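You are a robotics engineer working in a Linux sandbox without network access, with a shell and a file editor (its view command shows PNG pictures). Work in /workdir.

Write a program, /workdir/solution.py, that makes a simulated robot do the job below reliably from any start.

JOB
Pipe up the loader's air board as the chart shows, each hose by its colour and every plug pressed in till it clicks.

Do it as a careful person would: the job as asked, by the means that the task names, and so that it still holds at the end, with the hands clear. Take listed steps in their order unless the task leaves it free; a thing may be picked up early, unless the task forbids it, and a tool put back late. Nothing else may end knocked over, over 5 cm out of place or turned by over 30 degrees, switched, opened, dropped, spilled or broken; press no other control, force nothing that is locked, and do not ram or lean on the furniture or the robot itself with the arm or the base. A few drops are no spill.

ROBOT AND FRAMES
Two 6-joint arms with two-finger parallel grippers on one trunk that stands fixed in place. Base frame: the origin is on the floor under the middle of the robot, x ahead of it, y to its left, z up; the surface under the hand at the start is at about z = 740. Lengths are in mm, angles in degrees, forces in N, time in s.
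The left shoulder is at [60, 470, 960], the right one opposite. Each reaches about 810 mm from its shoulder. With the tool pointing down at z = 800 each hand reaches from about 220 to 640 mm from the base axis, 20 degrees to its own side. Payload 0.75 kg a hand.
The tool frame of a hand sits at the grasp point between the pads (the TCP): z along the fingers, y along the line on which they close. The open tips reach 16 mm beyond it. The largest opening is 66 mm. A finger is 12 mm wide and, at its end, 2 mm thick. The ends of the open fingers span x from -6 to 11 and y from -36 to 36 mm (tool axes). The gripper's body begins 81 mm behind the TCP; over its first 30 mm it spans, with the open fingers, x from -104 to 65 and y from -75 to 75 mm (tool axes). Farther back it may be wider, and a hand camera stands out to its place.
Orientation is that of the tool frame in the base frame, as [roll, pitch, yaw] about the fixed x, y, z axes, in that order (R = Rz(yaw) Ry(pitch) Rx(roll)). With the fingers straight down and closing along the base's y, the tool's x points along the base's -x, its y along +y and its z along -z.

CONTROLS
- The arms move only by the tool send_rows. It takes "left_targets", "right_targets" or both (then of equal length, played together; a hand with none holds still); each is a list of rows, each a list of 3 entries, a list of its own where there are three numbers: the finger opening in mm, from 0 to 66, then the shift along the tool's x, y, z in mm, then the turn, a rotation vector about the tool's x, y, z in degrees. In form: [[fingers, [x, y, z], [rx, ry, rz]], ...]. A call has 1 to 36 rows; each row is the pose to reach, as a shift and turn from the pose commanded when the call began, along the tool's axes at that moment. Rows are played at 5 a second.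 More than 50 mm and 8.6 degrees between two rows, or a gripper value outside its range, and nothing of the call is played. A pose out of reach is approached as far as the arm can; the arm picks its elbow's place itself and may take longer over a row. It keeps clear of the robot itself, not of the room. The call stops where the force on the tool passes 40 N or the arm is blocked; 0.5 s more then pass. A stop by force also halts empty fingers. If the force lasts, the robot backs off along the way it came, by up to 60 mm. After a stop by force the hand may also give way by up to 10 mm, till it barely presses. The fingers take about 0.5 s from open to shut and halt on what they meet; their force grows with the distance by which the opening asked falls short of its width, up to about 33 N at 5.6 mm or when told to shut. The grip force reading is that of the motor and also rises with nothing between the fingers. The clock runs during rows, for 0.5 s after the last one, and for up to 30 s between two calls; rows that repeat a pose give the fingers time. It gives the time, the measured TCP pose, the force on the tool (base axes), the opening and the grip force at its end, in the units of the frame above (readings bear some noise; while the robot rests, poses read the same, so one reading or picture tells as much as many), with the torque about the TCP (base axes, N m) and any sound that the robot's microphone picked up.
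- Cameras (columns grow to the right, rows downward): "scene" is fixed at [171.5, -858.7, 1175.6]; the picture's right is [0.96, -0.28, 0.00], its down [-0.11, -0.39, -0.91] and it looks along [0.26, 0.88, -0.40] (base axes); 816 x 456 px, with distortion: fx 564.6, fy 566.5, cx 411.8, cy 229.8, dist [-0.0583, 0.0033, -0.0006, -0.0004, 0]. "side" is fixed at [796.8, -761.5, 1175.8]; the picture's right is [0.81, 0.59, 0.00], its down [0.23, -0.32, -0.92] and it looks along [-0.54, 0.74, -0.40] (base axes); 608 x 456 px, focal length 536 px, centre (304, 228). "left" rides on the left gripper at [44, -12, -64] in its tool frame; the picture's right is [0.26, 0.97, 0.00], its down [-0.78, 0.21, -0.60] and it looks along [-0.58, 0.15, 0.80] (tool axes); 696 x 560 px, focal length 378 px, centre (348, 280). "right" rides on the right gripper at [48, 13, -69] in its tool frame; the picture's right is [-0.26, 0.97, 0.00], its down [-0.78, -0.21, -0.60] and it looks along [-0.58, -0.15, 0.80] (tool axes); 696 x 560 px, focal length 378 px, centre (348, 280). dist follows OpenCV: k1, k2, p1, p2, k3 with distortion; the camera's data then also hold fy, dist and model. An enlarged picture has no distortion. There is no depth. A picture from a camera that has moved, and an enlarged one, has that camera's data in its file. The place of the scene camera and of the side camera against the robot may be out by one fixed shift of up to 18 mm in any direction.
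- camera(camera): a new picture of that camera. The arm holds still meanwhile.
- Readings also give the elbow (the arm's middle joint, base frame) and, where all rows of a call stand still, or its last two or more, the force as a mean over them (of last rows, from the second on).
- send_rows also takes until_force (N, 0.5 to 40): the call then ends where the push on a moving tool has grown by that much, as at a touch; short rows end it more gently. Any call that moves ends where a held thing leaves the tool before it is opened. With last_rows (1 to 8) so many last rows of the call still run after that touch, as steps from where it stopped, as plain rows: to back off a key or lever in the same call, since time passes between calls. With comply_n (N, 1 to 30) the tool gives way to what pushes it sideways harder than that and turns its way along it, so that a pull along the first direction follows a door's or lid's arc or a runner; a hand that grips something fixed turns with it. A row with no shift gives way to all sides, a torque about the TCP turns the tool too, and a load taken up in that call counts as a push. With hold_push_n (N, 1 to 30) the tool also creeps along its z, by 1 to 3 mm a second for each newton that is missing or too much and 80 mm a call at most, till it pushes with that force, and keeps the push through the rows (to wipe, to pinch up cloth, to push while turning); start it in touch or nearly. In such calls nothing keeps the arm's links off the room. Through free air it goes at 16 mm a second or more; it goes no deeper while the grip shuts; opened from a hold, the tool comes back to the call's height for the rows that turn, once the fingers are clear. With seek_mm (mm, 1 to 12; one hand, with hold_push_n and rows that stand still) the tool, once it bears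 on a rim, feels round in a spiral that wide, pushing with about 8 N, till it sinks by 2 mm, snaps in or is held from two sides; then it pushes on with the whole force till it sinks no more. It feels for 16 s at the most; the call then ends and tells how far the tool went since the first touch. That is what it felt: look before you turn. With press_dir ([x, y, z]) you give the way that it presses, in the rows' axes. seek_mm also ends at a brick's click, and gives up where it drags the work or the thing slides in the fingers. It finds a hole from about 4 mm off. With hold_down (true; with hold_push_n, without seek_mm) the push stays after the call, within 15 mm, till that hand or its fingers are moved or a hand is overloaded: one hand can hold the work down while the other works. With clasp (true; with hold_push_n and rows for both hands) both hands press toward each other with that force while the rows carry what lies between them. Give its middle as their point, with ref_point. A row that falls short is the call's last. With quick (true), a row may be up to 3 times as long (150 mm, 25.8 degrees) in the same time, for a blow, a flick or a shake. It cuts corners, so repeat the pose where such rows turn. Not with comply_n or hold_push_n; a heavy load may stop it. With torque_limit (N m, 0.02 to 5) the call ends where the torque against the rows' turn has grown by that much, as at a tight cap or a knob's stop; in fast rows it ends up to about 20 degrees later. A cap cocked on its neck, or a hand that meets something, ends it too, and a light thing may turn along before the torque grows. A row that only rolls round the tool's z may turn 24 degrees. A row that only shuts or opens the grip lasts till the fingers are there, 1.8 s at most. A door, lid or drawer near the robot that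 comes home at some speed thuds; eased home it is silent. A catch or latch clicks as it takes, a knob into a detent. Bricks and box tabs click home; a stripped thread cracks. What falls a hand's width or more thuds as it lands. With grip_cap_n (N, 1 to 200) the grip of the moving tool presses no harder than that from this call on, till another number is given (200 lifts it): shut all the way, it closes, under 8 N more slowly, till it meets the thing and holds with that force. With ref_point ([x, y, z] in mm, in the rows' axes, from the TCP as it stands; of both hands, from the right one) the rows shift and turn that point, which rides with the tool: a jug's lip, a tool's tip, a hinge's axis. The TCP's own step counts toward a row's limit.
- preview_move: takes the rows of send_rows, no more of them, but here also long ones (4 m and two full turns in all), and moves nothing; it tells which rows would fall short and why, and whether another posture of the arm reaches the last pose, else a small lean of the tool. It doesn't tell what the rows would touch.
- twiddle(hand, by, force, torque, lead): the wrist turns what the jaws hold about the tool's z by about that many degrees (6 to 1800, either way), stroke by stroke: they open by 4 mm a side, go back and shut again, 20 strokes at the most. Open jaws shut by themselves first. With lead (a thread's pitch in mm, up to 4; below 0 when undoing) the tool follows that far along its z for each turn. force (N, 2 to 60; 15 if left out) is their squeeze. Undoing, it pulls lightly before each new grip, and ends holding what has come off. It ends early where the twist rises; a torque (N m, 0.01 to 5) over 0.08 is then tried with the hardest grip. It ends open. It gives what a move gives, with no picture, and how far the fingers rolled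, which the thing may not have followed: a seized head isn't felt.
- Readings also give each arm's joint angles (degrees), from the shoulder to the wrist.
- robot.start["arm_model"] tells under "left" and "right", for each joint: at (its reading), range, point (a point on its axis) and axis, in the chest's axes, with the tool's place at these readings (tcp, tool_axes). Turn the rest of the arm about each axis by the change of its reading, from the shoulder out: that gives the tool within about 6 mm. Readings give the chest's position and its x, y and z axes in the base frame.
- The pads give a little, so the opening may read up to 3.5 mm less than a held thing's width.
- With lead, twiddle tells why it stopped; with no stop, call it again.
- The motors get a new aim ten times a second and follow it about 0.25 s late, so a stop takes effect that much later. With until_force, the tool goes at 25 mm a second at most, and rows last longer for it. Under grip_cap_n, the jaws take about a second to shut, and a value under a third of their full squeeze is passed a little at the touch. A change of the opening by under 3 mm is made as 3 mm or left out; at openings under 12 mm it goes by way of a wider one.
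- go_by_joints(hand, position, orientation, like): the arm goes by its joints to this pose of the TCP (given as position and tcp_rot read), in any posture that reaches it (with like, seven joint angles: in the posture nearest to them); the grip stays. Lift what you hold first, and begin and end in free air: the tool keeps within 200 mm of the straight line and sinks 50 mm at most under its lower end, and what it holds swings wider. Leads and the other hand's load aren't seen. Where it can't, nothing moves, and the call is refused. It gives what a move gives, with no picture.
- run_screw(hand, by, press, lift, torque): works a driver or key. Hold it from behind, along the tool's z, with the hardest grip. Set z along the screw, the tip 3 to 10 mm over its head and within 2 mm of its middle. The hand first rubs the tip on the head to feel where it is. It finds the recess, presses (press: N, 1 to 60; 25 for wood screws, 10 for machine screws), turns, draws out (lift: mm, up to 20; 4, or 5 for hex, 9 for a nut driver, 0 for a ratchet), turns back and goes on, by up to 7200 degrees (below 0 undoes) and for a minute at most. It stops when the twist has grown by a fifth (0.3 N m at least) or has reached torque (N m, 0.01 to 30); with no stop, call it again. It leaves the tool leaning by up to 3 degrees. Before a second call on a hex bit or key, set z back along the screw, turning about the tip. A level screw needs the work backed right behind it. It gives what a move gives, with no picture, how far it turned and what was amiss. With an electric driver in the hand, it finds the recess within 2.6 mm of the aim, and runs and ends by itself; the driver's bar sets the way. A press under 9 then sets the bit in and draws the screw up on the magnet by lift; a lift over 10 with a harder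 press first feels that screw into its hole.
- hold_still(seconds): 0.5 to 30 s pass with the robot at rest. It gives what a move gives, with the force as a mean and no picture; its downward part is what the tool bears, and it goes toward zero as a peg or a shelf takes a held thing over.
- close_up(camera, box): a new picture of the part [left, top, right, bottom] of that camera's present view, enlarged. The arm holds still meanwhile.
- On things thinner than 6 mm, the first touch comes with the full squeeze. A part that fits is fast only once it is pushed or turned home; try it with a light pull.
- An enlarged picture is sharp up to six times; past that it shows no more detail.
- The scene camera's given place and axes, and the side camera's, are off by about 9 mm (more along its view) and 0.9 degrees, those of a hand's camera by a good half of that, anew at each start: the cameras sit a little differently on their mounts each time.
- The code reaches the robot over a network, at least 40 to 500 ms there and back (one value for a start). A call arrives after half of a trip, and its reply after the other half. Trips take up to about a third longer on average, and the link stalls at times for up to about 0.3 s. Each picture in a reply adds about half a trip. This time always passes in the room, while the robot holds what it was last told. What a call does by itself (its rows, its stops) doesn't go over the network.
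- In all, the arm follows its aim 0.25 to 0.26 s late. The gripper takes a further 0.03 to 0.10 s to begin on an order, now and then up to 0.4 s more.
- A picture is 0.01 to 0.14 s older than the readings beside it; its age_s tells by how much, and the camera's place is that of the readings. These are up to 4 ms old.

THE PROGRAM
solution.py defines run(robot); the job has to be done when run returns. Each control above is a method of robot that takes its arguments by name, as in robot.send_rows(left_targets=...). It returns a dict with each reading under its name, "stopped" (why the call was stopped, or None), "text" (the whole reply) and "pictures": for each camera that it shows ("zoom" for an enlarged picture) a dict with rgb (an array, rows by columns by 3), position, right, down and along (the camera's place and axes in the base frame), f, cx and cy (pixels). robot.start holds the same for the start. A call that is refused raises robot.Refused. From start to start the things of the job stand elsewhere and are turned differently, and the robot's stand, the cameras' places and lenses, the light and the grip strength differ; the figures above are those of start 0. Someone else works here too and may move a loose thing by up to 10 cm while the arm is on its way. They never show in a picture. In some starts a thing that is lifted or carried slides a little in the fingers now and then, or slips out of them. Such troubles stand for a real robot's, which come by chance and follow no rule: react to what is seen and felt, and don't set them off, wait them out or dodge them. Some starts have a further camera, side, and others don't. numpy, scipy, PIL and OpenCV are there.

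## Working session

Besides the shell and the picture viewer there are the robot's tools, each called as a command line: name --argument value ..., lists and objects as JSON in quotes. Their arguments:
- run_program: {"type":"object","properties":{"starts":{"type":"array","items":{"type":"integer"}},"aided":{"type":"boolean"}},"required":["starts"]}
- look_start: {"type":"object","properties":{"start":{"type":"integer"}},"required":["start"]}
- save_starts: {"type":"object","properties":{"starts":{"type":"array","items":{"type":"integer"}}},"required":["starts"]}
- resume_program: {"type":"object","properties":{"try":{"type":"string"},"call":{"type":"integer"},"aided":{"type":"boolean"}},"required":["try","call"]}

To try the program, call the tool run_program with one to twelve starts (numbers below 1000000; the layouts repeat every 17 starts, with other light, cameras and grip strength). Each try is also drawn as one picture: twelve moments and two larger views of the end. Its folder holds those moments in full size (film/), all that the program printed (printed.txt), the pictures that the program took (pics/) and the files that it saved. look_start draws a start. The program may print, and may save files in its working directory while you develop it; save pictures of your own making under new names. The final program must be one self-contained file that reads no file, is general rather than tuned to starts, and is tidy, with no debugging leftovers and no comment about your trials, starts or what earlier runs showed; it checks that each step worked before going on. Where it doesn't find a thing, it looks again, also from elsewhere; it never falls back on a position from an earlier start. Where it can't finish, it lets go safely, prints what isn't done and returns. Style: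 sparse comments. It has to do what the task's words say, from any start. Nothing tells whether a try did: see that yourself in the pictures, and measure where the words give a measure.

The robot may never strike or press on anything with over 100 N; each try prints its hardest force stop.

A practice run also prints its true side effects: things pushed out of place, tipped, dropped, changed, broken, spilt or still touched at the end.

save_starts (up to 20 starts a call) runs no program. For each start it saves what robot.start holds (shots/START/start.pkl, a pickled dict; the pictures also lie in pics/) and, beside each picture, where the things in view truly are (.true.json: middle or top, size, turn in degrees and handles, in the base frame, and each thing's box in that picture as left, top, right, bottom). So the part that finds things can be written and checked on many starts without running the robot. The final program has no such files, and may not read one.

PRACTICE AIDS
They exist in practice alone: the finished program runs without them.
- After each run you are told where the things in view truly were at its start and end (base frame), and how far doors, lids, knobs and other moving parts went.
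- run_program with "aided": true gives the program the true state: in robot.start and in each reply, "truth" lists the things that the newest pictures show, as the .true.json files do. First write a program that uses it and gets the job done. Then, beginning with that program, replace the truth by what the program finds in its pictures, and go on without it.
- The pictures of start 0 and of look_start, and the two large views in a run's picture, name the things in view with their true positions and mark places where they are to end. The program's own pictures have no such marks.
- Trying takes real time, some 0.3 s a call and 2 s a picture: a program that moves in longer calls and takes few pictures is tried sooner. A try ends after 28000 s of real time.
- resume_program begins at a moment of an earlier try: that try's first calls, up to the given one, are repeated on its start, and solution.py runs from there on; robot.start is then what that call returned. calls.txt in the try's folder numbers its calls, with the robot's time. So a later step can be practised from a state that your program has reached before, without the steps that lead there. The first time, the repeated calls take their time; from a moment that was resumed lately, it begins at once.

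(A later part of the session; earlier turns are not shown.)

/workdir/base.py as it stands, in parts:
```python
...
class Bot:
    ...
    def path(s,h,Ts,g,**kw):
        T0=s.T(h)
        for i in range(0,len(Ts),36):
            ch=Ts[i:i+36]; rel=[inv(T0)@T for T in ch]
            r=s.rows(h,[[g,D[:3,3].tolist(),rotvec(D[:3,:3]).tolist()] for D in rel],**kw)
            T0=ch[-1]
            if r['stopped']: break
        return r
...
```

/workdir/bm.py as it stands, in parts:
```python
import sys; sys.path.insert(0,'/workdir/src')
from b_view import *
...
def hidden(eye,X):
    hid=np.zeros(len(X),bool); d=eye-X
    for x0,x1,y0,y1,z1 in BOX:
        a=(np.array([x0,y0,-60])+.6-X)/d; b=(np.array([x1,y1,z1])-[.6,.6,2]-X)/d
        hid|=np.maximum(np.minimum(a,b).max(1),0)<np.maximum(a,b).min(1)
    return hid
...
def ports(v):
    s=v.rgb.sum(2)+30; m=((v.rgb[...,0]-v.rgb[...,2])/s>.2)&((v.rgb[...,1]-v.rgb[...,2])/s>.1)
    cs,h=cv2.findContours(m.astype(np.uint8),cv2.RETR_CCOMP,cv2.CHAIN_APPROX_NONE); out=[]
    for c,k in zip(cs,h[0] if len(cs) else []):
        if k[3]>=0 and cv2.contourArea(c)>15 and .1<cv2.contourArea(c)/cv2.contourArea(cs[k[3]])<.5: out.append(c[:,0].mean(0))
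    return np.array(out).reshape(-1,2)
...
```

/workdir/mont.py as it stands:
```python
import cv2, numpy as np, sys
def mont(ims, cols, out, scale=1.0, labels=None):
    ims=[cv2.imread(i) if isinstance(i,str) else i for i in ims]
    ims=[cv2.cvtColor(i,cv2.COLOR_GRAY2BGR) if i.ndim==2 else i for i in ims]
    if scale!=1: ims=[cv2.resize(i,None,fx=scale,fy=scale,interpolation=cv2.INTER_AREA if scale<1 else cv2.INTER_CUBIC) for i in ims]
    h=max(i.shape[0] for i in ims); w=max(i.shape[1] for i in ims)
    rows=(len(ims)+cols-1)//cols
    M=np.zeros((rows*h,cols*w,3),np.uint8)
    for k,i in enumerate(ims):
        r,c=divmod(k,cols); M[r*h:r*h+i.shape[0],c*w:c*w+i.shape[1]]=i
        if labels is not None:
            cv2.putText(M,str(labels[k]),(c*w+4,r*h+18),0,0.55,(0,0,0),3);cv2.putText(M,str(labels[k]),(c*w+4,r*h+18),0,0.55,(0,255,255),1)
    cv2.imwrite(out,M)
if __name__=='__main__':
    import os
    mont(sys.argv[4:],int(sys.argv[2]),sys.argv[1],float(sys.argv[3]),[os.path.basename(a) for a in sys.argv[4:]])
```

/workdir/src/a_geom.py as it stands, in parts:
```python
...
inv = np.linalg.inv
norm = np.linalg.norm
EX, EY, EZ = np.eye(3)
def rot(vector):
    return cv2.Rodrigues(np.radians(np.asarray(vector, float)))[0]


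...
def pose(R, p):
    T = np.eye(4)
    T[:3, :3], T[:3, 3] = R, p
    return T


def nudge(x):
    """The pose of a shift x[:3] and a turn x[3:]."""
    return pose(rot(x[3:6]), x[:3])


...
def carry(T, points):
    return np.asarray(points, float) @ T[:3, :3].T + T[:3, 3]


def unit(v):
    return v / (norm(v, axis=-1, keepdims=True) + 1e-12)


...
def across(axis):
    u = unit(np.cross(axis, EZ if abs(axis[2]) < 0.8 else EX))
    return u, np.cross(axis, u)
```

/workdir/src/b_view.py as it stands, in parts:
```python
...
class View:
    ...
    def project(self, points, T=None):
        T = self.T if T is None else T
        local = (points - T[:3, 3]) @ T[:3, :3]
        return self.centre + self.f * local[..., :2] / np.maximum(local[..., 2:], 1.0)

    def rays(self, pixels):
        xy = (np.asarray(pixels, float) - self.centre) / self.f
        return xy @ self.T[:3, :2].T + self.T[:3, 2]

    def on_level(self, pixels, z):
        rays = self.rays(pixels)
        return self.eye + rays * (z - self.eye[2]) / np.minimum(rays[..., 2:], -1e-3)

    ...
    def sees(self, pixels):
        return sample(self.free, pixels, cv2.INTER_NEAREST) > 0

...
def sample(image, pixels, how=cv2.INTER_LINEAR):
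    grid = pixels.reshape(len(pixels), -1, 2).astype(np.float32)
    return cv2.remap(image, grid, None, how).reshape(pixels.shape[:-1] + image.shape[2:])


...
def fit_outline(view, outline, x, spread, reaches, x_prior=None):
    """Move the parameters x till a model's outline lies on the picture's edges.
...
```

View /workdir/tmp/a.png

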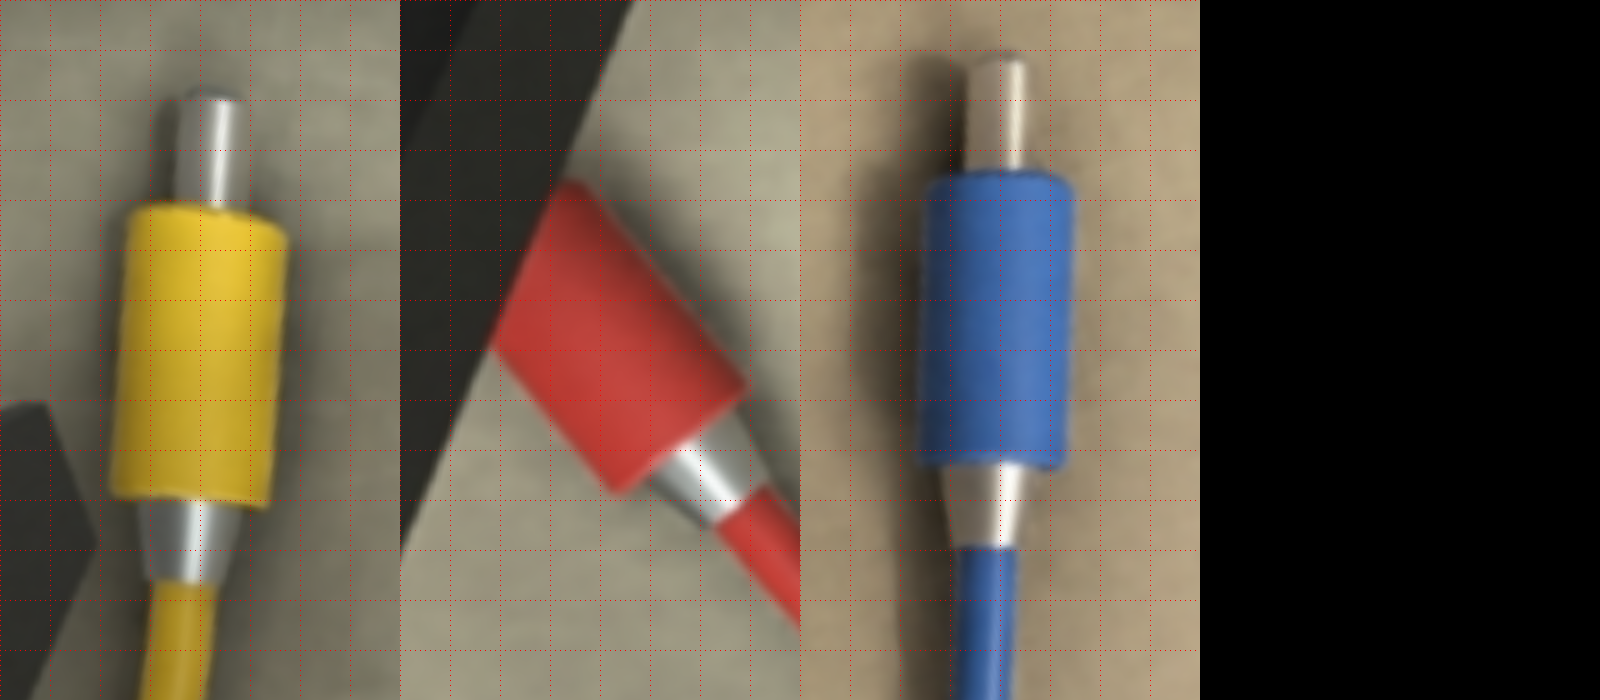

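```bash
cd /workdir; cat > src/c_board.py <<'E'
from b_view import *  #DEV

# All work is done in the board's frame: origin on top of valve port 2,
# x away from the robot, y to the left along the row of ports, z up.
PORTS = {"OUT": 270, "DOOR": 175, "P": 90, "1": 45, "2": 0, "3": -45, "4": -90,
         "OPEN": -160, "SHUT": -205, "BLAST": -280}
CHART = {"blue": ("OUT", "P"), "black": ("DOOR", "1"), "red": ("SHUT", "2"),
         "green": ("OPEN", "3"), "yellow": ("BLAST", "4")}
PORT_Y = np.array(list(PORTS.values()), float)
TABLE = -51.7
BLOCKS = [(270, 30, 27), (175, 30, 27), (0, 115, 40), (-182.5, 45, 40), (-280, 27.5, 24.5)]  # y, half width, half sign
SOLIDS = np.array([[(-40, y - w, -60), (15, y + w, -6)] for y, w, _ in BLOCKS]
                  + [[(15, y0, -60), (x1, y1, z1)] for y0, y1, x1, z1 in
                     [(248, 292, 66, -9), (160, 190, 78, -12), (-105, 60, 64, -10),
                      (-213, -152, 66, -15), (-290, -270, 70, -15)]]
                  + [[(-55, -330, -60), (75, 330, -44)]], float)
LIGHT = np.ones(3) / 3
WARM = np.array([0.6, 0.2, -0.8])


def port_top(name):
    return EY * PORTS[name]


def board_edges():
    """Samples of the board's edges: point, tangent, outward, seen from, tint inside."""
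    edges = []

    def line(middle, half, outward, facing, tint, count):
        for t in np.linspace(-1, 1, count + 2)[1:-1]:
            edges.append([middle + half * t, unit(half), outward, facing, tint])

    def label(middle, along, up, facing):
        for s in (-1, 1):
            line(middle + s * up, along, s * unit(up), facing, LIGHT, 7)
            line(middle + s * along, up, s * unit(along), facing, LIGHT, 4)

    for top in np.outer(PORT_Y, EY):
        for a in range(0, 360, 30):
            out, tangent, _ = rot(EZ * a).T
            line(top + out * 3.7 + EZ * 0.4, tangent, out, EZ, -LIGHT, 1)
            if a % 60 == 0:
                line(top + out * 9.55, tangent * 5.5, out, -out, WARM, 3)
                line(top + out * 9.55 - EZ * 5.7, tangent * 5.5, out, out, WARM, 3)
        label(top + [-27, 0, -5.7], EY * 20.1, EX * 9.1, EZ)
    for y, _, half in BLOCKS:
        label(np.array([-40.3, y, -25.2]), EY * half, EZ * 6.8, -EX)
    for out, half, count in ((EX * 65, EY * 330, 60), (EY * 330, EX * 65, 12)):
        for s in (-1, 1):
            for z, facing in ((-44.6, -s), (TABLE, s)):
                line(s * out + [10, 0, z], half, s * unit(out), facing * unit(out), -WARM - LIGHT / 2, count)
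    return np.array(edges)


EDGES = board_edges()


def behind_board(eye, points):
    way = (eye - points)[:, None] + 1e-9
    a = (SOLIDS[:-1, 0] + 0.6 - points[:, None]) / way
    b = (SOLIDS[:-1, 1] - 0.6 - points[:, None]) / way
    return (np.maximum(np.minimum(a, b).max(2), 0) < np.maximum(a, b).min(2)).any(1)


def box_distance(points, boxes):
    """Distance of each point from the nearest box; below zero inside it."""
    out = np.maximum(boxes[:, 0] - points[:, None], points[:, None] - boxes[:, 1])
    return (norm(np.maximum(out, 0), axis=2) + np.minimum(out.max(2), 0)).min(1)


def image_normals(view, points, tangents, outward, T=None):
    pixels = view.project(points, T)
    normals = unit(view.project(points + tangents * 0.1, T) - pixels)[:, ::-1] * [1, -1]
    return normals * np.sign(((view.project(points + outward * 0.1, T) - pixels) * normals).sum(1))[:, None]


def track_board(view, guess, doubt):
    """The camera's pose from the board's edges: pose, information, share of edges met."""
    def outline(x):
        T = guess @ nudge(x)
        sight = T[:3, 3] - EDGES[:, 0]
        edges = EDGES[((sight * EDGES[:, 3]).sum(1) > 0) & (sight @ T[:3, 2] < -20)
                      & view.sees(view.project(EDGES[:, 0], T))]
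        edges = edges[~behind_board(T[:3, 3], edges[:, 0])]
        points, tangents, outward, _, tints = edges.transpose(1, 0, 2)
        view.dots = view.project(points, T)  #DEV
        return (lambda y: view.project(points, guess @ nudge(y)),
                image_normals(view, points, tangents, outward, T), tints)

    reaches = (20, 12, 8, 5, 3) if doubt > 2 else (12, 7, 4, 3)
    x, info, met = fit_outline(view, outline, np.zeros(6), np.repeat([doubt, doubt / 3], 3), reaches)
    seen = np.isfinite(met)
    return guess @ nudge(x), info, met[seen].mean() if seen.sum() >= 25 else 0.0


def port_spots(view):
    """Pixels of the bores: holes in brass-coloured patches."""
    r, g, b = cv2.split(view.rgb / (view.rgb.sum(2, keepdims=True) + 30))
    brass = ((r - b > 0.2) & (g - b > 0.12)).astype(np.uint8)
    contours, tree = cv2.findContours(brass, cv2.RETR_CCOMP, cv2.CHAIN_APPROX_NONE)
    areas = [cv2.contourArea(c) for c in contours]
    return np.array([c[:, 0].mean(0) for i, c in enumerate(contours) if tree[0, i, 3] >= 0
                     and areas[i] > 15 and 0.08 < areas[i] / areas[tree[0, i, 3]] < 0.55]).reshape(-1, 2)


def board_guesses(view, least, off_by):
    """Camera poses under which the bores in view match the pattern of ports."""
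    pixels = port_spots(view)
    spots = view.on_level(pixels, 0)[:, :2]
    matches = {}
    for a, b in np.argwhere(spots[:, None, 1] - spots[:, 1] > np.abs(spots[:, None, 0] - spots[:, 0])):
        span = PORT_Y[:, None] - PORT_Y
        for i, j in np.argwhere(np.abs(span / norm(spots[a] - spots[b]) - 1) < 0.18):
            if norm(spots[a] - [0, PORT_Y[i]]) < off_by:
                row = spots[a] + np.outer(span[i] / span[i, j], spots[b] - spots[a])
                miss = norm(spots[:, None] - row, axis=2)
                pairs = tuple(map(tuple, np.argwhere(miss < 7)))
                if len(pairs) >= least:
                    matches[pairs] = max(matches.get(pairs, 0), (1 - miss[miss < 7] / 14).sum())
    guesses = []
    for pairs in sorted(matches, key=matches.get, reverse=True)[:3]:
        spot, port = np.array(pairs).T

        def misfit(x):
            drawn = view.project(np.outer(PORT_Y[port], EY), nudge(x) @ view.T)
            return np.r_[(drawn - pixels[spot]).ravel(), x / [off_by, off_by, 15, 3, 3, off_by / 8]]

        guesses.append(nudge(least_squares(misfit, np.zeros(6)).x) @ view.T)
    return guesses
E
cat > src/d_plug.py <<'E'
from c_board import *  #DEV

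RADIUS, HALF, ROUNDING = 7.5, 14.0, 1.0  # a plug's coloured sleeve
STEM = 13.0
TINTS = {"red": [1, -0.7, -0.3], "green": [-0.9, 1, -0.1], "blue": [-0.8, -0.2, 1],
         "yellow": [0.2, 0.7, -1], "black": -LIGHT}
HUES = {"red": (2, 16, 0.45), "yellow": (48, 12, 0.55), "green": (132, 35, 0.33), "blue": (219, 20, 0.42)}


class Plug:
    """The middle of a sleeve and the direction of its stem."""

    def __init__(self, colour, centre, axis, score=0.0):
        self.colour, self.centre, self.axis, self.score = colour, centre, unit(axis), score

    @property
    def tip(self):
        return self.centre + self.axis * (HALF + STEM)

    @property
    def lying(self):
        return abs(self.axis[2]) < 0.35

    def carried(self, T):
        return Plug(self.colour, carry(T, self.centre), T[:3, :3] @ self.axis, self.score)

    def __repr__(self):  #DEV
        return f"<{self.colour} {self.centre.round(1)} {self.axis.round(3)} {self.score:.2f}>"  #DEV


def colour_mask(view, colour, darkness=0.42):
    hue, saturation, value = cv2.split(cv2.cvtColor(view.rgb, cv2.COLOR_RGB2HSV))
    if colour == "black":
        mask = (value < darkness * np.percentile(value[::4, ::4], 85)) & (saturation * value < 0.25 * value + 6)
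    else:
        middle, width, least = HUES[colour]
        mask = (np.abs((hue - middle + 180) % 360 - 180) < width) & (saturation > least) & (saturation * value > 16)
    return cv2.morphologyEx(mask.astype(np.uint8), cv2.MORPH_CLOSE, np.ones((3, 3))) & view.free


def sleeve_outline(plug, eye):
    """Points on a sleeve's silhouette, their tangents, outward normals and part numbers."""
    axis, sight = plug.axis, eye - plug.centre
    toward = sight - axis * (sight @ axis)
    near, side = unit(toward), unit(np.cross(axis, toward))
    limb = np.arccos(min(RADIUS / norm(toward), 1))
    radius, half = RADIUS - ROUNDING, HALF - ROUNDING
    rows, parts = [], []
    for s in (-1, 1):
        out = near * np.cos(limb) + s * side * np.sin(limb)
        rows += [(plug.centre + axis * t + out * RADIUS, axis, out) for t in np.linspace(-half, half, 24)]
        parts += [s] * 24
        face_seen = s * (sight @ axis) > half
        for a in np.linspace(-1.25, 1.25, 21):
            if face_seen and abs(radius * np.sin(a)) < (3.8 if s > 0 else 5.3):
                continue
            spoke = near * np.cos(a) * (-1 if face_seen else 1) + side * np.sin(a)
            point, tangent = plug.centre + s * half * axis + radius * spoke, np.cross(axis, spoke)
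            out = unit(np.cross(tangent, eye - point))
            out *= np.sign(out @ (point - plug.centre))
            rows.append((point + out * ROUNDING, tangent, out))
            parts.append(2 * s)
    return *np.array(rows).transpose(1, 0, 2), np.array(parts)


def fit_plug(view, guess, shift, turn, reach):
    """Fit a sleeve to its outline; shift, turn and reach say how far off the guess may be."""
    swings = np.array(across(guess.axis))
    parts = []

    def move(x):
        R = rot(x[3:] @ swings)
        return pose(R, guess.centre + x[:3] - R @ guess.centre)

    def outline(x):
        points, tangents, outward, part = sleeve_outline(guess.carried(move(x)), view.eye)
        shown = ~behind_board(view.eye, points + unit(view.eye - points) * 6)
        points, parts[:] = points[shown], part[shown]
        own = carry(inv(move(x)), points)
        return (lambda y: view.project(carry(move(y), own)),
                image_normals(view, points, tangents[shown], outward[shown]),
                np.tile(TINTS[guess.colour], (len(points), 1)))

    first = np.clip(reach * view.f / max(view.depth(guess.centre), 30), 4, 60)
    reaches = np.geomspace(first, 3, 5).round().astype(int)
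    x, _, met = fit_outline(view, outline, np.zeros(5), np.r_[shift * np.ones(3), turn * np.ones(2)], reaches)
    plug = guess.carried(move(x))
    plug.score = 0.0
    if np.isfinite(met).sum() > 25:
        shares = [met[np.isfinite(met) & np.equal(parts, k)] for k in (-2, -1, 1, 2)]
        plug.score = np.mean([share.mean() for share in shares if len(share) > 3])
    return plug


def share(view, mask, plug, stations, sideways=(0,)):
    """The part of these places on a plug's axis that lies in the mask; nan if they are hidden."""
    side = unit(np.cross(plug.axis, view.eye - plug.centre))
    points = np.array([plug.centre + plug.axis * t + side * s for t in stations for s in sideways])
    pixels = view.project(points)
    seen = view.sees(pixels)
    return sample(mask, pixels, cv2.INTER_NEAREST)[seen].mean() if seen.any() else np.nan


def thick_patches(mask):
    """Middle, direction and half width of the patches that are thicker than what joins them."""
    depth = cv2.distanceTransform(np.pad(mask, 1), cv2.DIST_L2, 5)[1:-1, 1:-1]
    left = depth * (depth >= cv2.dilate(depth, np.ones((9, 9))))
    for _ in range(25):
        _, half, _, (u, v) = cv2.minMaxLoc(left)
        if half < 5:
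            return
        labels = cv2.connectedComponents((depth > 0.68 * half).astype(np.uint8))[1]
        core = labels == labels[v, u]
        left[core] = 0
        pixels = np.argwhere(core)[:, ::-1]
        spread, axes = np.linalg.eigh(np.cov(pixels.T))
        if depth[core].max() <= half and np.sqrt(12 * spread[1]) < 4.5 * half:
            yield pixels.mean(0), axes[:, 1], half


def sleeve_at(view, colour, pixel, way, half):
    """The sleeve that best explains a patch: one lying on the table, else one in any pose."""
    ray = view.rays(pixel)
    centre = view.eye + ray * RADIUS * view.f / half
    if not TABLE - 0.25 * norm(centre - view.eye) < centre[2] < 130:
        return None
    fits = []
    flat, ahead = view.on_level([pixel, pixel + way], TABLE + RADIUS)
    if norm(flat - centre) < 0.25 * norm(flat - view.eye):
        fits.append(fit_plug(view, Plug(colour, flat, ahead - flat), np.array([5, 5, 0.7]), np.array([2, 15]), 4))
        if fits[0].score > 0.7:
            return fits[0]
    square = unit(unit(view.rays(pixel + way)) - unit(ray))
    for lean in (-0.8, 0, 0.8):
        fits.append(fit_plug(view, Plug(colour, centre, square + lean * unit(ray)), 20, 25, 4))
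    fits = [p for p in fits if p.centre[2] > TABLE - 3 and box_distance(p.centre[None], SOLIDS)[0] > -2]
    return max(fits, key=lambda p: p.score, default=None)


def find_plugs(view, colour):
    """The plugs of one colour in a picture, best first."""
    plugs = []
    for darkness in (0.42, 0.3, 0.2) if colour == "black" else (0,):
        mask = colour_mask(view, colour, darkness)
        wide = cv2.dilate(mask, np.ones((3, 3)))
        for patch in thick_patches(mask):
            plug = sleeve_at(view, colour, *patch)
            if plug is None or plug.score < 0.5 or not share(view, mask, plug, (-9, -3, 3, 9), (-5, 0, 5)) > 0.6:
                continue
            ahead, behind = (share(view, wide, plug, s * np.arange(25, 36, 2), (-1, 1)) for s in (1, -1))
            ahead, behind = np.nan_to_num([ahead, behind], nan=0.45)
            if ahead - behind + 1.2 * plug.axis[2] > 0:
                plug.axis, ahead, behind = -plug.axis, behind, ahead
            if behind > 0.4:
                plugs.append(plug)
    return distinct(plugs)


def distinct(plugs):
    kept = []
    for plug in sorted(plugs, key=lambda p: -p.score):
        if all(norm(plug.centre - other.centre) > 14 for other in kept):
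            kept.append(plug)
    return kept
E
cat > dev.py <<'E'
import sys; sys.path.insert(0,'/workdir/src')
from d_plug import *
from mont import mont
import pickle
np.set_printoptions(precision=2,suppress=True,linewidth=200)
def draw(v,plugs=(),dots=True):
    im=np.clip(v.rgb[...,::-1],0,255).astype(np.uint8).copy()
    if dots:
        for p in getattr(v,'dots',[]): cv2.circle(im,tuple((p*8).astype(int)),10,(0,255,0),-1,16,3)
    for pl in plugs:
        for p in v.project(sleeve_outline(pl,v.eye)[0]): cv2.circle(im,tuple((p*8).astype(int)),10,(255,0,255),-1,16,3)
        t=v.project(pl.tip).astype(int); cv2.circle(im,tuple(t),3,(255,255,0),-1); cv2.putText(im,'%s%.2f'%(pl.colour[:3],pl.score),tuple(t+5),0,.55,(255,255,0),2)
    return im
E
cat > t1.py <<'E'
from dev import *; import time
V=pickle.load(open('tmp/V.pkl','rb')); ims=[]; t=time.time(); n=0
for i,v in enumerate(V):
    v.rgb=v.rgb.astype(np.float32)
    P=[p for c in CHART for p in find_plugs(v,c)]
    if len(P)>2: ims.append(draw(v,P))
    n+=len(P)
    for p in P:
        if abs(p.centre[2]+44)>1.5 or p.axis[0]<.7 or p.score<.7 or p.colour=='black': print(i,p)
print(time.time()-t,len(V),n)
mont(ims[::max(1,len(ims)//8)][:8],4,'tmp/a.png',.6)
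E
python3 t1.py
```

```text
0 <blue [-183.6   98.1  -51.4] [0.96 0.24 0.12] 0.81>
0 <blue [-145.6   30.7  -52.8] [0.84 0.47 0.26] 0.77>
0 <black [-104.3  319.6  -44.4] [ 1.    0.04 -0.01] 0.73>
0 <black [38.8  0.3 -7.4] [ 0.  1. -0.] 0.59>
0 <black [  30.2 -151.   -44.1] [-1.   -0.01 -0.  ] 0.52>
0 <yellow [-123.4   54.2  -54.6] [ 0.98 -0.12 -0.17] 0.71>
1 <blue [-149.1   29.4  -44.4] [0.88 0.47 0.  ] 0.59>
1 <black [-21.3 118.  105.4] [-1.   -0.04  0.04] 0.74>
1 <black [-143.9  -20.7  140.4] [-0.39  0.82 -0.42] 0.56>
1 <red [-124.3 -142.3  -44.5] [0.98 0.2  0.01] 0.52>
1 <yellow [-159.8  -70.5  -44.5] [ 0.91 -0.42  0.01] 0.54>
1 <yellow [-128.5   52.1  -44.4] [ 0.99 -0.17  0.01] 0.53>
2 <blue [-188.1  101.1  -53.1] [ 0.86  0.46 -0.21] 0.83>
2 <red [-124.1 -142.6  -44.5] [0.98 0.2  0.01] 0.53>
2 <yellow [-159.4  -70.9  -44.6] [ 0.91 -0.42  0.01] 0.55>
3 <black [-285.2 -174.7   10.4] [-0.14  0.96 -0.25] 0.98>
3 <black [-290.8 -165.9    0.7] [-0.01 -1.   -0.01] 0.98>
3 <green [-174.7 -241.1  -44.4] [ 0.93 -0.36  0.  ] 0.56>
3 <green [-209.7 -330.3  -44.5] [ 0.93 -0.37  0.  ] 0.50>
3 <yellow [  16.1 -280.6   -4.4] [-0.41  0.04 -0.91] 0.62>
3 <yellow [-128.9   51.9  -44.4] [ 0.99 -0.13 -0.02] 0.55>
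4 <black [  15.8 -192.7  -19.3] [ 0.26 -0.91 -0.32] 0.55>
4 <black [-49.1  71.4  41.7] [-0.99 -0.1   0.08] 0.50>
4 <yellow [-160.7  -68.8  -52.7] [ 0.9  -0.43  0.1 ] 0.89>
6 <black [-27.5   6.3  33. ] [ 0.49  0.81 -0.33] 0.64>
6 <black [-24.8 -25.4  31.3] [ 0.56  0.76 -0.34] 0.54>
6 <red [-122.7 -143.7  -47.8] [ 0.98  0.17 -0.05] 0.73>
6 <yellow [-156.7  -70.3  -53.2] [ 0.9  -0.43  0.07] 0.81>
7 <black [-44.8  60.3  68.6] [-0.99 -0.07  0.07] 0.56>
7 <red [-126.  -144.9  -52.8] [0.98 0.2  0.03] 0.92>
7 <yellow [-163.1  -70.3  -54.2] [ 0.91 -0.41  0.02] 0.90>
8 <blue [-154.4   30.5  -54.3] [0.9  0.43 0.12] 0.91>
8 <black [-18.5 127.3  85.6] [-0.98 -0.14  0.13] 0.67>
8 <red [-128.4 -146.6  -52.9] [0.95 0.25 0.16] 0.82>
8 <yellow [-165.1  -72.1  -53.5] [ 0.92 -0.37  0.13] 0.84>
8 <yellow [-128.5   52.1  -44.5] [ 0.99 -0.17  0.01] 0.53>
9 <black [  -7.2 -221.4   23.2] [0.98 0.01 0.17] 0.67>
9 <red [-124.3 -142.6  -44.5] [0.98 0.19 0.  ] 0.56>
9 <red [-106.  -236.4  -44.5] [0.98 0.18 0.01] 0.53>
9 <green [-216.5 -333.5  -54.6] [ 0.94 -0.34  0.06] 0.78>
10 <blue [ -0.2 -99.3  41.2] [ 0.11  0.99 -0.02] 0.57>
12 <black [   9.7 -126.4    1.6] [-0.95 -0.19  0.26] 0.50>
13 <black [ -11.3 -100.    23.3] [ 0.83  0.24 -0.51] 0.63>
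13 <black [  47.  -104.   -24.1] [ 0.88  0.48 -0.03] 0.53>
14 <blue [  54.5 -455.2   55.7] [-0.35 -0.92  0.18] 0.54>
14 <black [  35.1 -230.4  -44.2] [ 1. -0.  0.] 0.96>
15 <blue [ 133.8 -557.6   18.8] [-0.34 -0.93  0.13] 0.62>
15 <black [ -26.9 -177.5   10. ] [ 0.16 -0.98 -0.09] 0.67>
16 <black [  70.  -146.4  -44.4] [ 1.    0.02 -0.  ] 0.73>
16 <yellow [-153.4 -219.7   81.7] [0.81 0.59 0.03] 0.60>
18 <blue [  41.3 -193.1   76.2] [ 0.07  1.   -0.02] 0.55>
19 <blue [  32.6 -116.3  133.8] [ 0.08  1.   -0.03] 0.55>
19 <blue [  32.7 -177.3  133.7] [ 0.1   0.99 -0.04] 0.54>
20 <blue [  70.7 -105.6  106.1] [ 0.09  0.99 -0.04] 0.55>
20 <black [ -39.9 -111.1   50.7] [0.99 0.04 0.13] 0.55>
21 <black [  3.1 -41.4  13.2] [ 0.7   0.43 -0.57] 0.79>
21 <black [ 28.4 -16.5  -7.3] [-0.58  0.68  0.46] 0.54>
24 <blue [  30.6 -229.2   22.2] [-0.04 -1.    0.01] 0.55>
24 <blue [  31.3 -142.8   22.1] [ 0.07  1.   -0.01] 0.54>
24 <black [  -7.3 -183.    -6.6] [ 0.51 -0.84 -0.17] 0.53>
24 <yellow [442.1 294.  -53. ] [ 0.54 -0.77 -0.33] 0.67>
25 <blue [ 37.8 -90.7  45.9] [ 0.06  1.   -0.01] 0.60>
26 <blue [-188.7   89.5  -52.7] [0.96 0.29 0.01] 0.81>
27 <black [-104.2  320.   -46.4] [ 1.    0.02 -0.04] 0.79>
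27 <black [22.  92.9 -2.6] [ 0.46  0.56 -0.69] 0.58>
27 <black [ 29.7  76.9 -13.6] [ 0.5   0.43 -0.75] 0.55>
28 <blue [-184.9   95.2  -44.5] [0.96 0.29 0.01] 0.52>
29 <black [-27.2 103.6  34.4] [-0.44  0.84  0.33] 0.54>
29 <red [-122.7 -151.7  -49.2] [0.98 0.19 0.02] 0.65>
29 <red [-103.5 -249.6  -49.4] [0.98 0.19 0.03] 0.57>
29 <yellow [-126.3   46.1  -50.6] [ 0.99 -0.16 -0.03] 0.68>
30 <blue [-184.8   95.   -44.4] [0.96 0.29 0.01] 0.52>
30 <yellow [-131.1   49.7  -52.8] [ 0.98 -0.17 -0.04] 0.85>
31 <blue [-147.9   28.9  -53.1] [ 0.88  0.46 -0.09] 0.83>
31 <yellow [-158.6  -75.6  -54.3] [ 0.92 -0.37  0.15] 0.72>
32 <blue [-149.3   29.3  -44.6] [0.88 0.47 0.  ] 0.53>
32 <black [-42.9  73.5 104.3] [ 1. -0.  0.] 0.62>
32 <yellow [-131.1   53.6  -53.7] [ 0.99 -0.17  0.  ] 0.88>
32 <yellow [-163.9  -73.1  -54.6] [ 0.83 -0.49 -0.26] 0.80>
33 <blue [-148.6   30.2  -52.5] [ 0.88  0.48 -0.04] 0.86>
33 <red [-124.8 -142.8  -44.6] [0.98 0.2  0.02] 0.69>
33 <yellow [-127.2   54.   -54.2] [ 0.99 -0.15 -0.07] 0.84>
33 <yellow [-160.2  -70.8  -44.8] [ 0.92 -0.4   0.04] 0.58>
34 <blue [-150.7   28.1  -50.6] [0.88 0.48 0.02] 0.90>
34 <red [-105.6 -251.2  -54.4] [0.95 0.29 0.08] 0.84>
35 <blue [-185.3   95.   -44.5] [0.96 0.29 0.01] 0.54>
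35 <blue [-149.3   29.3  -44.5] [0.88 0.48 0.01] 0.50>
36 <blue [ 64.5 -39.3  41. ] [ 0.71  0.68 -0.18] 0.76>
36 <black [ 34.5 -25.   -6.9] [ 0.34 -0.92 -0.2 ] 0.62>
38 <blue [ -8.  -48.7  61.4] [ 0.37  0.92 -0.09] 0.60>
38 <yellow [141.7 603.8  37.9] [0.22 0.89 0.39] 0.67>
39 <black [ -1.2 238.5 -44.7] [-0.26 -0.24 -0.94] 0.84>
40 <black [-53.4 131.3  35.8] [-0.8  -0.54  0.25] 0.52>
40 <yellow [  6.5 343.6  51.9] [ 0.23  0.63 -0.74] 0.50>
41 <black [-27.2 162.6  76.7] [ 1.   -0.01 -0.02] 0.59>
42 <black [-54.2 -41.2  94.3] [ 0.66 -0.48 -0.58] 0.51>
43 <black [-32.   79.3  41.6] [-1.    0.06 -0.06] 0.57>
45 <black [ 45.8 477.3  28.4] [-0.97  0.22 -0.1 ] 0.70>
45 <black [157.6 692.2  12.5] [-0.26 -0.94 -0.2 ] 0.60>
45 <black [ 88. 489.  24.] [ 0.98 -0.16  0.06] 0.56>
45 <red [533.6 -61.3   7.4] [-0.02 -1.   -0.02] 0.52>
48 <black [-25.9  53.   55.1] [-0. -1.  0.] 0.60>
48 <black [-38.3 198.8  27.7] [-0.99 -0.08  0.11] 0.53>
51 <blue [ 15.7 319.8  51.2] [ 0.04  1.   -0.01] 0.52>
52 <black [-59.1 -99.6  32.2] [-0.75  0.45 -0.49] 0.73>
52 <black [30.3  0.4 -7.8] [ 0.02 -1.   -0.06] 0.57>
52 <black [31.3 42.5 -8.3] [0.09 0.99 0.1 ] 0.51>
52 <black [-39.2 -51.9  45.7] [ 0.16 -0.98 -0.12] 0.50>
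52 <green [397.4 -83.  -43.9] [ 0.07  1.   -0.01] 0.54>
53 <blue [-112.1  100.2  -47.8] [ 0.94  0.14 -0.32] 0.86>
53 <blue [-109.7  201.1  -51.6] [ 1.    0.02 -0.07] 0.85>
53 <black [-18.2  67.3  85.4] [-1.   -0.    0.01] 0.54>
53 <red [-190.7 -171.7  -53.1] [ 0.77  0.64 -0.01] 0.78>
53 <red [-251.5  -94.3  -49.6] [0.79 0.62 0.04] 0.78>
53 <yellow [-110.   -55.6  -50.8] [ 0.98 -0.04  0.17] 0.82>
53 <yellow [-115.8 -152.3  -48.3] [ 0.98 -0.13 -0.13] 0.79>
54 <red [-254.9  -91.8  -54.5] [ 0.74  0.66 -0.07] 0.80>
54 <red [-185.1 -166.6  -44.5] [0.78 0.63 0.01] 0.59>
54 <yellow [-113.8 -150.6  -44.5] [ 1.   -0.06  0.  ] 0.57>
54 <yellow [-107.3  -54.9  -44.5] [ 1.   -0.07  0.  ] 0.56>
55 <blue [  55.1 -410.8   65. ] [-0.05  1.    0.03] 0.51>
55 <black [   2.6 -122.7  -44.3] [ 1.    0.01 -0.  ] 0.73>
55 <black [-298.6 -142.7  -15.8] [-0.51 -0.3  -0.8 ] 0.70>
55 <yellow [-113.6 -149.1  -47.6] [ 1.   -0.04 -0.03] 0.73>
55 <yellow [  17.2 -281.    -5.3] [-0.47  0.04 -0.88] 0.60>
58 <black [-31.9  -3.6  39.9] [ 0.74  0.34 -0.58] 0.63>
58 <black [-38.8 -30.2  45.7] [ 0.7   0.54 -0.47] 0.56>
58 <black [ 28.4 -90.2  -6.8] [-0.   -1.    0.03] 0.52>
58 <black [-107.3   69.3   81.1] [ 0.6   0.68 -0.42] 0.52>
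58 <black [ -58.7 -154.9   41.6] [-0.02 -1.    0.02] 0.50>
58 <yellow [-103.8  -53.8  -51.3] [ 0.99 -0.09  0.12] 0.70>
59 <black [-42.3  65.2  58.9] [-0.98  0.13 -0.13] 0.54>
59 <red [-187.1 -169.   -50.9] [ 0.77  0.63 -0.05] 0.78>
59 <red [-248.6  -92.2  -50.6] [0.8  0.55 0.22] 0.72>
60 <blue [-105.9  100.6  -52.9] [ 0.99 -0.07  0.14] 0.77>
61 <black [ 30.  -65.   -2.7] [1.   0.02 0.03] 0.63>
61 <black [-16.3  77.8  55.6] [-1.   -0.01  0.03] 0.55>
61 <black [  2.6   0.5 103.5] [-0.    1.    0.01] 0.51>
61 <yellow [-115.4 -152.3  -46.4] [ 1.   -0.02  0.06] 0.72>
63 <black [  3.6 -66.7  28.5] [ 0.47 -0.36 -0.8 ] 0.55>
64 <black [  36.6 -224.8  -44.1] [ 1.   -0.01  0.  ] 0.89>
64 <red [ 502.1 -123.6   48.4] [ 0.14 -0.99 -0.03] 0.89>
65 <black [   0.9 -222.2  -44.2] [ 1. -0. -0.] 0.79>
65 <black [ -15.1 -164.1  112.6] [-0.05 -0.99  0.13] 0.56>
67 <black [  74.7 -257.5  -44.3] [1.   0.02 0.01] 0.90>
67 <black [  76.  -149.2  -44.4] [-1.   -0.05  0.  ] 0.69>
67 <black [ -17.1 -178.9   -1.2] [ 0.81  0.47 -0.34] 0.51>
68 <blue [  89.8 -321.7   69. ] [ 0.43 -0.24 -0.87] 0.54>
69 <black [  38.  -221.3  -44.2] [ 1.   -0.    0.01] 0.93>
70 <blue [  59.8 -458.4   52.5] [-0.21 -0.97  0.11] 0.55>
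70 <black [  38.5 -231.   -44.4] [ 1. -0. -0.] 0.76>
70 <yellow [-107.4 -282.6  120.4] [-0.86 -0.5  -0.13] 0.56>
71 <black [ -67.5 -211.8   29.9] [0.94 0.22 0.27] 0.51>
72 <black [  63.9 -253.5  -44.1] [ 1.   -0.01  0.  ] 0.85>
72 <black [ -39.6 -172.3   12. ] [ 0.88  0.22 -0.43] 0.60>
73 <black [ -31.5 -165.1  103.2] [-0.01 -1.    0.01] 0.65>
74 <black [  23.7 -225.8  -44.1] [ 1.   -0.01  0.  ] 0.74>
74 <black [  -7.2 -139.6   22. ] [-0.23 -0.15 -0.96] 0.71>
74 <black [   9.6 -128.8    8.8] [-0.7  -0.45 -0.55] 0.66>
74 <red [ 474.1 -133.1   27.9] [ 0.15 -0.99 -0.03] 0.89>
76 <black [471.8 -69.9  63.1] [ 0.01 -1.   -0.01] 0.62>
77 <blue [51.8 24.6 57.3] [ 0.41 -0.91 -0.09] 0.64>
77 <black [-11.  -39.3  27. ] [-0.14  0.98  0.1 ] 0.65>
78 <blue [-104.7  194.9  -51.6] [ 1.   -0.03  0.04] 0.86>
78 <red [-185.3 -173.8  -50.2] [ 0.77  0.64 -0.  ] 0.72>
78 <green [-106.9 -278.4  -47.9] [ 1.   -0.01  0.02] 0.72>
78 <yellow [-105.9  -59.5  -50. ] [ 1.   -0.05  0.03] 0.77>
78 <yellow [-113.  -153.2  -46.6] [ 1.   -0.01  0.05] 0.74>
79 <black [  13.2 -148.4   10.4] [ 0.88 -0.31 -0.36] 0.58>
79 <black [-84.   89.5 106.3] [ 1.   -0.    0.01] 0.54>
79 <green [-107.  -276.3  -47.5] [ 1.   -0.03  0.01] 0.77>
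79 <yellow [-105.2  -58.   -52.7] [ 1.   -0.05  0.06] 0.86>
80 <blue [-109.7   98.3  -44.4] [ 1.   -0.03  0.  ] 0.62>
80 <black [-245.8  -14.2   93.8] [-0.53  0.69 -0.49] 0.54>
80 <green [-108.  -274.1  -45.5] [ 1.   -0.05 -0.01] 0.79>
80 <green [-111.4 -369.   -44.4] [ 1.   -0.06 -0.01] 0.65>
80 <yellow [-110.1  -57.4  -54.4] [0.96 0.   0.27] 0.85>
80 <yellow [-114.6 -151.3  -45.5] [ 0.98 -0.14 -0.13] 0.79>
81 <black [-41.2 183.9 103.7] [ 0.02  1.   -0.04] 0.53>
81 <black [-51.3 189.3  71.6] [ 1.   -0.01 -0.03] 0.52>
83 <black [-113.4  271.6  -44.5] [ 1.   -0.03 -0.  ] 0.53>
83 <yellow [-105.9  -58.5  -46.8] [ 0.98 -0.16 -0.07] 0.65>
84 <blue [-108.2  192.8  -49. ] [ 1.   -0.06 -0.07] 0.82>
85 <blue [-111.8   96.5  -53.7] [ 1.   -0.04 -0.05] 0.90>
85 <blue [-106.5  194.3  -44.4] [ 1.   -0.03 -0.01] 0.66>
85 <black [ -7.3 272.5  35.1] [ 0.99 -0.03  0.09] 0.53>
85 <black [ -1.4 -17.3 139.1] [0.97 0.17 0.16] 0.52>
85 <green [-107.8 -273.4  -44.3] [ 1.   -0.06 -0.01] 0.64>
86 <blue [-105.5   99.2  -53.3] [ 0.97 -0.06  0.23] 0.78>
86 <black [-111.6  367.5  -44.3] [ 1.   -0.01 -0.01] 0.83>
86 <black [-113.3  271.5  -44.4] [ 1.   -0.01 -0.  ] 0.73>
86 <black [-63.1 196.4  38.5] [-1.    0.01 -0.01] 0.53>
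87 <yellow [-105.1  -57.2  -51.7] [ 1.   -0.05  0.07] 0.80>
88 <blue [ 29.4 117.   48.8] [-0.08 -1.    0.02] 0.55>
88 <blue [ 31.2 219.1  48.4] [ 0.19 -0.98 -0.05] 0.51>
88 <black [15.5 15.1  2.3] [ 0.11  0.99 -0.05] 0.55>
88 <black [ 18.8 -22.1   0.4] [ 0.09  0.99 -0.04] 0.52>
90 <blue [ 29.1 306.5 107.8] [ 0.08 -1.   -0.03] 0.57>
90 <blue [ 28.5 227.  108.1] [-0. -1.  0.] 0.53>
91 <blue [ 29.3 111.4  87.9] [-0.08 -1.    0.03] 0.58>
91 <black [-26.  -30.2  44.1] [ 0.56 -0.61 -0.55] 0.67>
92 <blue [ 53.5 137.  117.3] [-0.37 -0.92  0.13] 0.56>
92 <black [-64.2 120.9  89.5] [ 1.   -0.01  0.03] 0.63>
92 <black [  -6.9 -114.7    3.4] [ 0.91 -0.31 -0.26] 0.59>
93 <blue [ 30.2 176.9  29.4] [ 0.05 -1.   -0.01] 0.56>
93 <blue [ 34.7 277.9  28.6] [ 0.41 -0.91 -0.08] 0.55>
94 <black [ 62.1 618.  -34. ] [-0.39  0.88 -0.28] 0.78>
94 <black [160.6 640.9 -41.4] [ 0.84 -0.52  0.17] 0.66>
94 <black [359.6  56.  -35.1] [-0.08 -1.    0.04] 0.51>
94 <yellow [111.1 601.5  35.8] [-0.49 -0.55 -0.67] 0.57>
95 <black [-52.1 313.7  60.1] [-0.48 -0.82 -0.32] 0.51>
96 <blue [ 25.3 351.8  80.6] [ 0.17 -0.98 -0.06] 0.53>
96 <black [-19.9  59.4  34.6] [ 0.74 -0.41 -0.54] 0.53>
97 <red [ 375.6 -236.9  -29.2] [ 0.85  0.28 -0.44] 0.84>
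98 <black [-25.1 166.2  98.5] [1.   0.01 0.04] 0.60>
99 <black [-107.2  368.8  -45.6] [ 0.88  0.32 -0.34] 0.55>
99 <black [-21.  286.   -1.4] [-0.1   0.62 -0.78] 0.51>
100 <blue [ 31.1 374.1 123.8] [ 0.16  0.98 -0.08] 0.53>
101 <black [-23.5 -27.5  32.1] [ 0.82 -0.23 -0.52] 0.64>
101 <black [-26.4   4.6  33.8] [ 0.45 -0.83 -0.32] 0.63>
101 <black [-27.1  39.3  34.4] [ 0.26 -0.95 -0.19] 0.59>
101 <black [-73.4 201.   28.2] [-1.   -0.02  0.03] 0.57>
101 <black [-20.7  62.9  30.3] [ 0.73 -0.51 -0.45] 0.53>
102 <black [-63.3 130.   69.5] [ 1.   -0.   -0.01] 0.53>
103 <yellow [108.4 585.3  16.3] [ 0.32  0.6  -0.73] 0.53>
78.65169930458069 104 265
```

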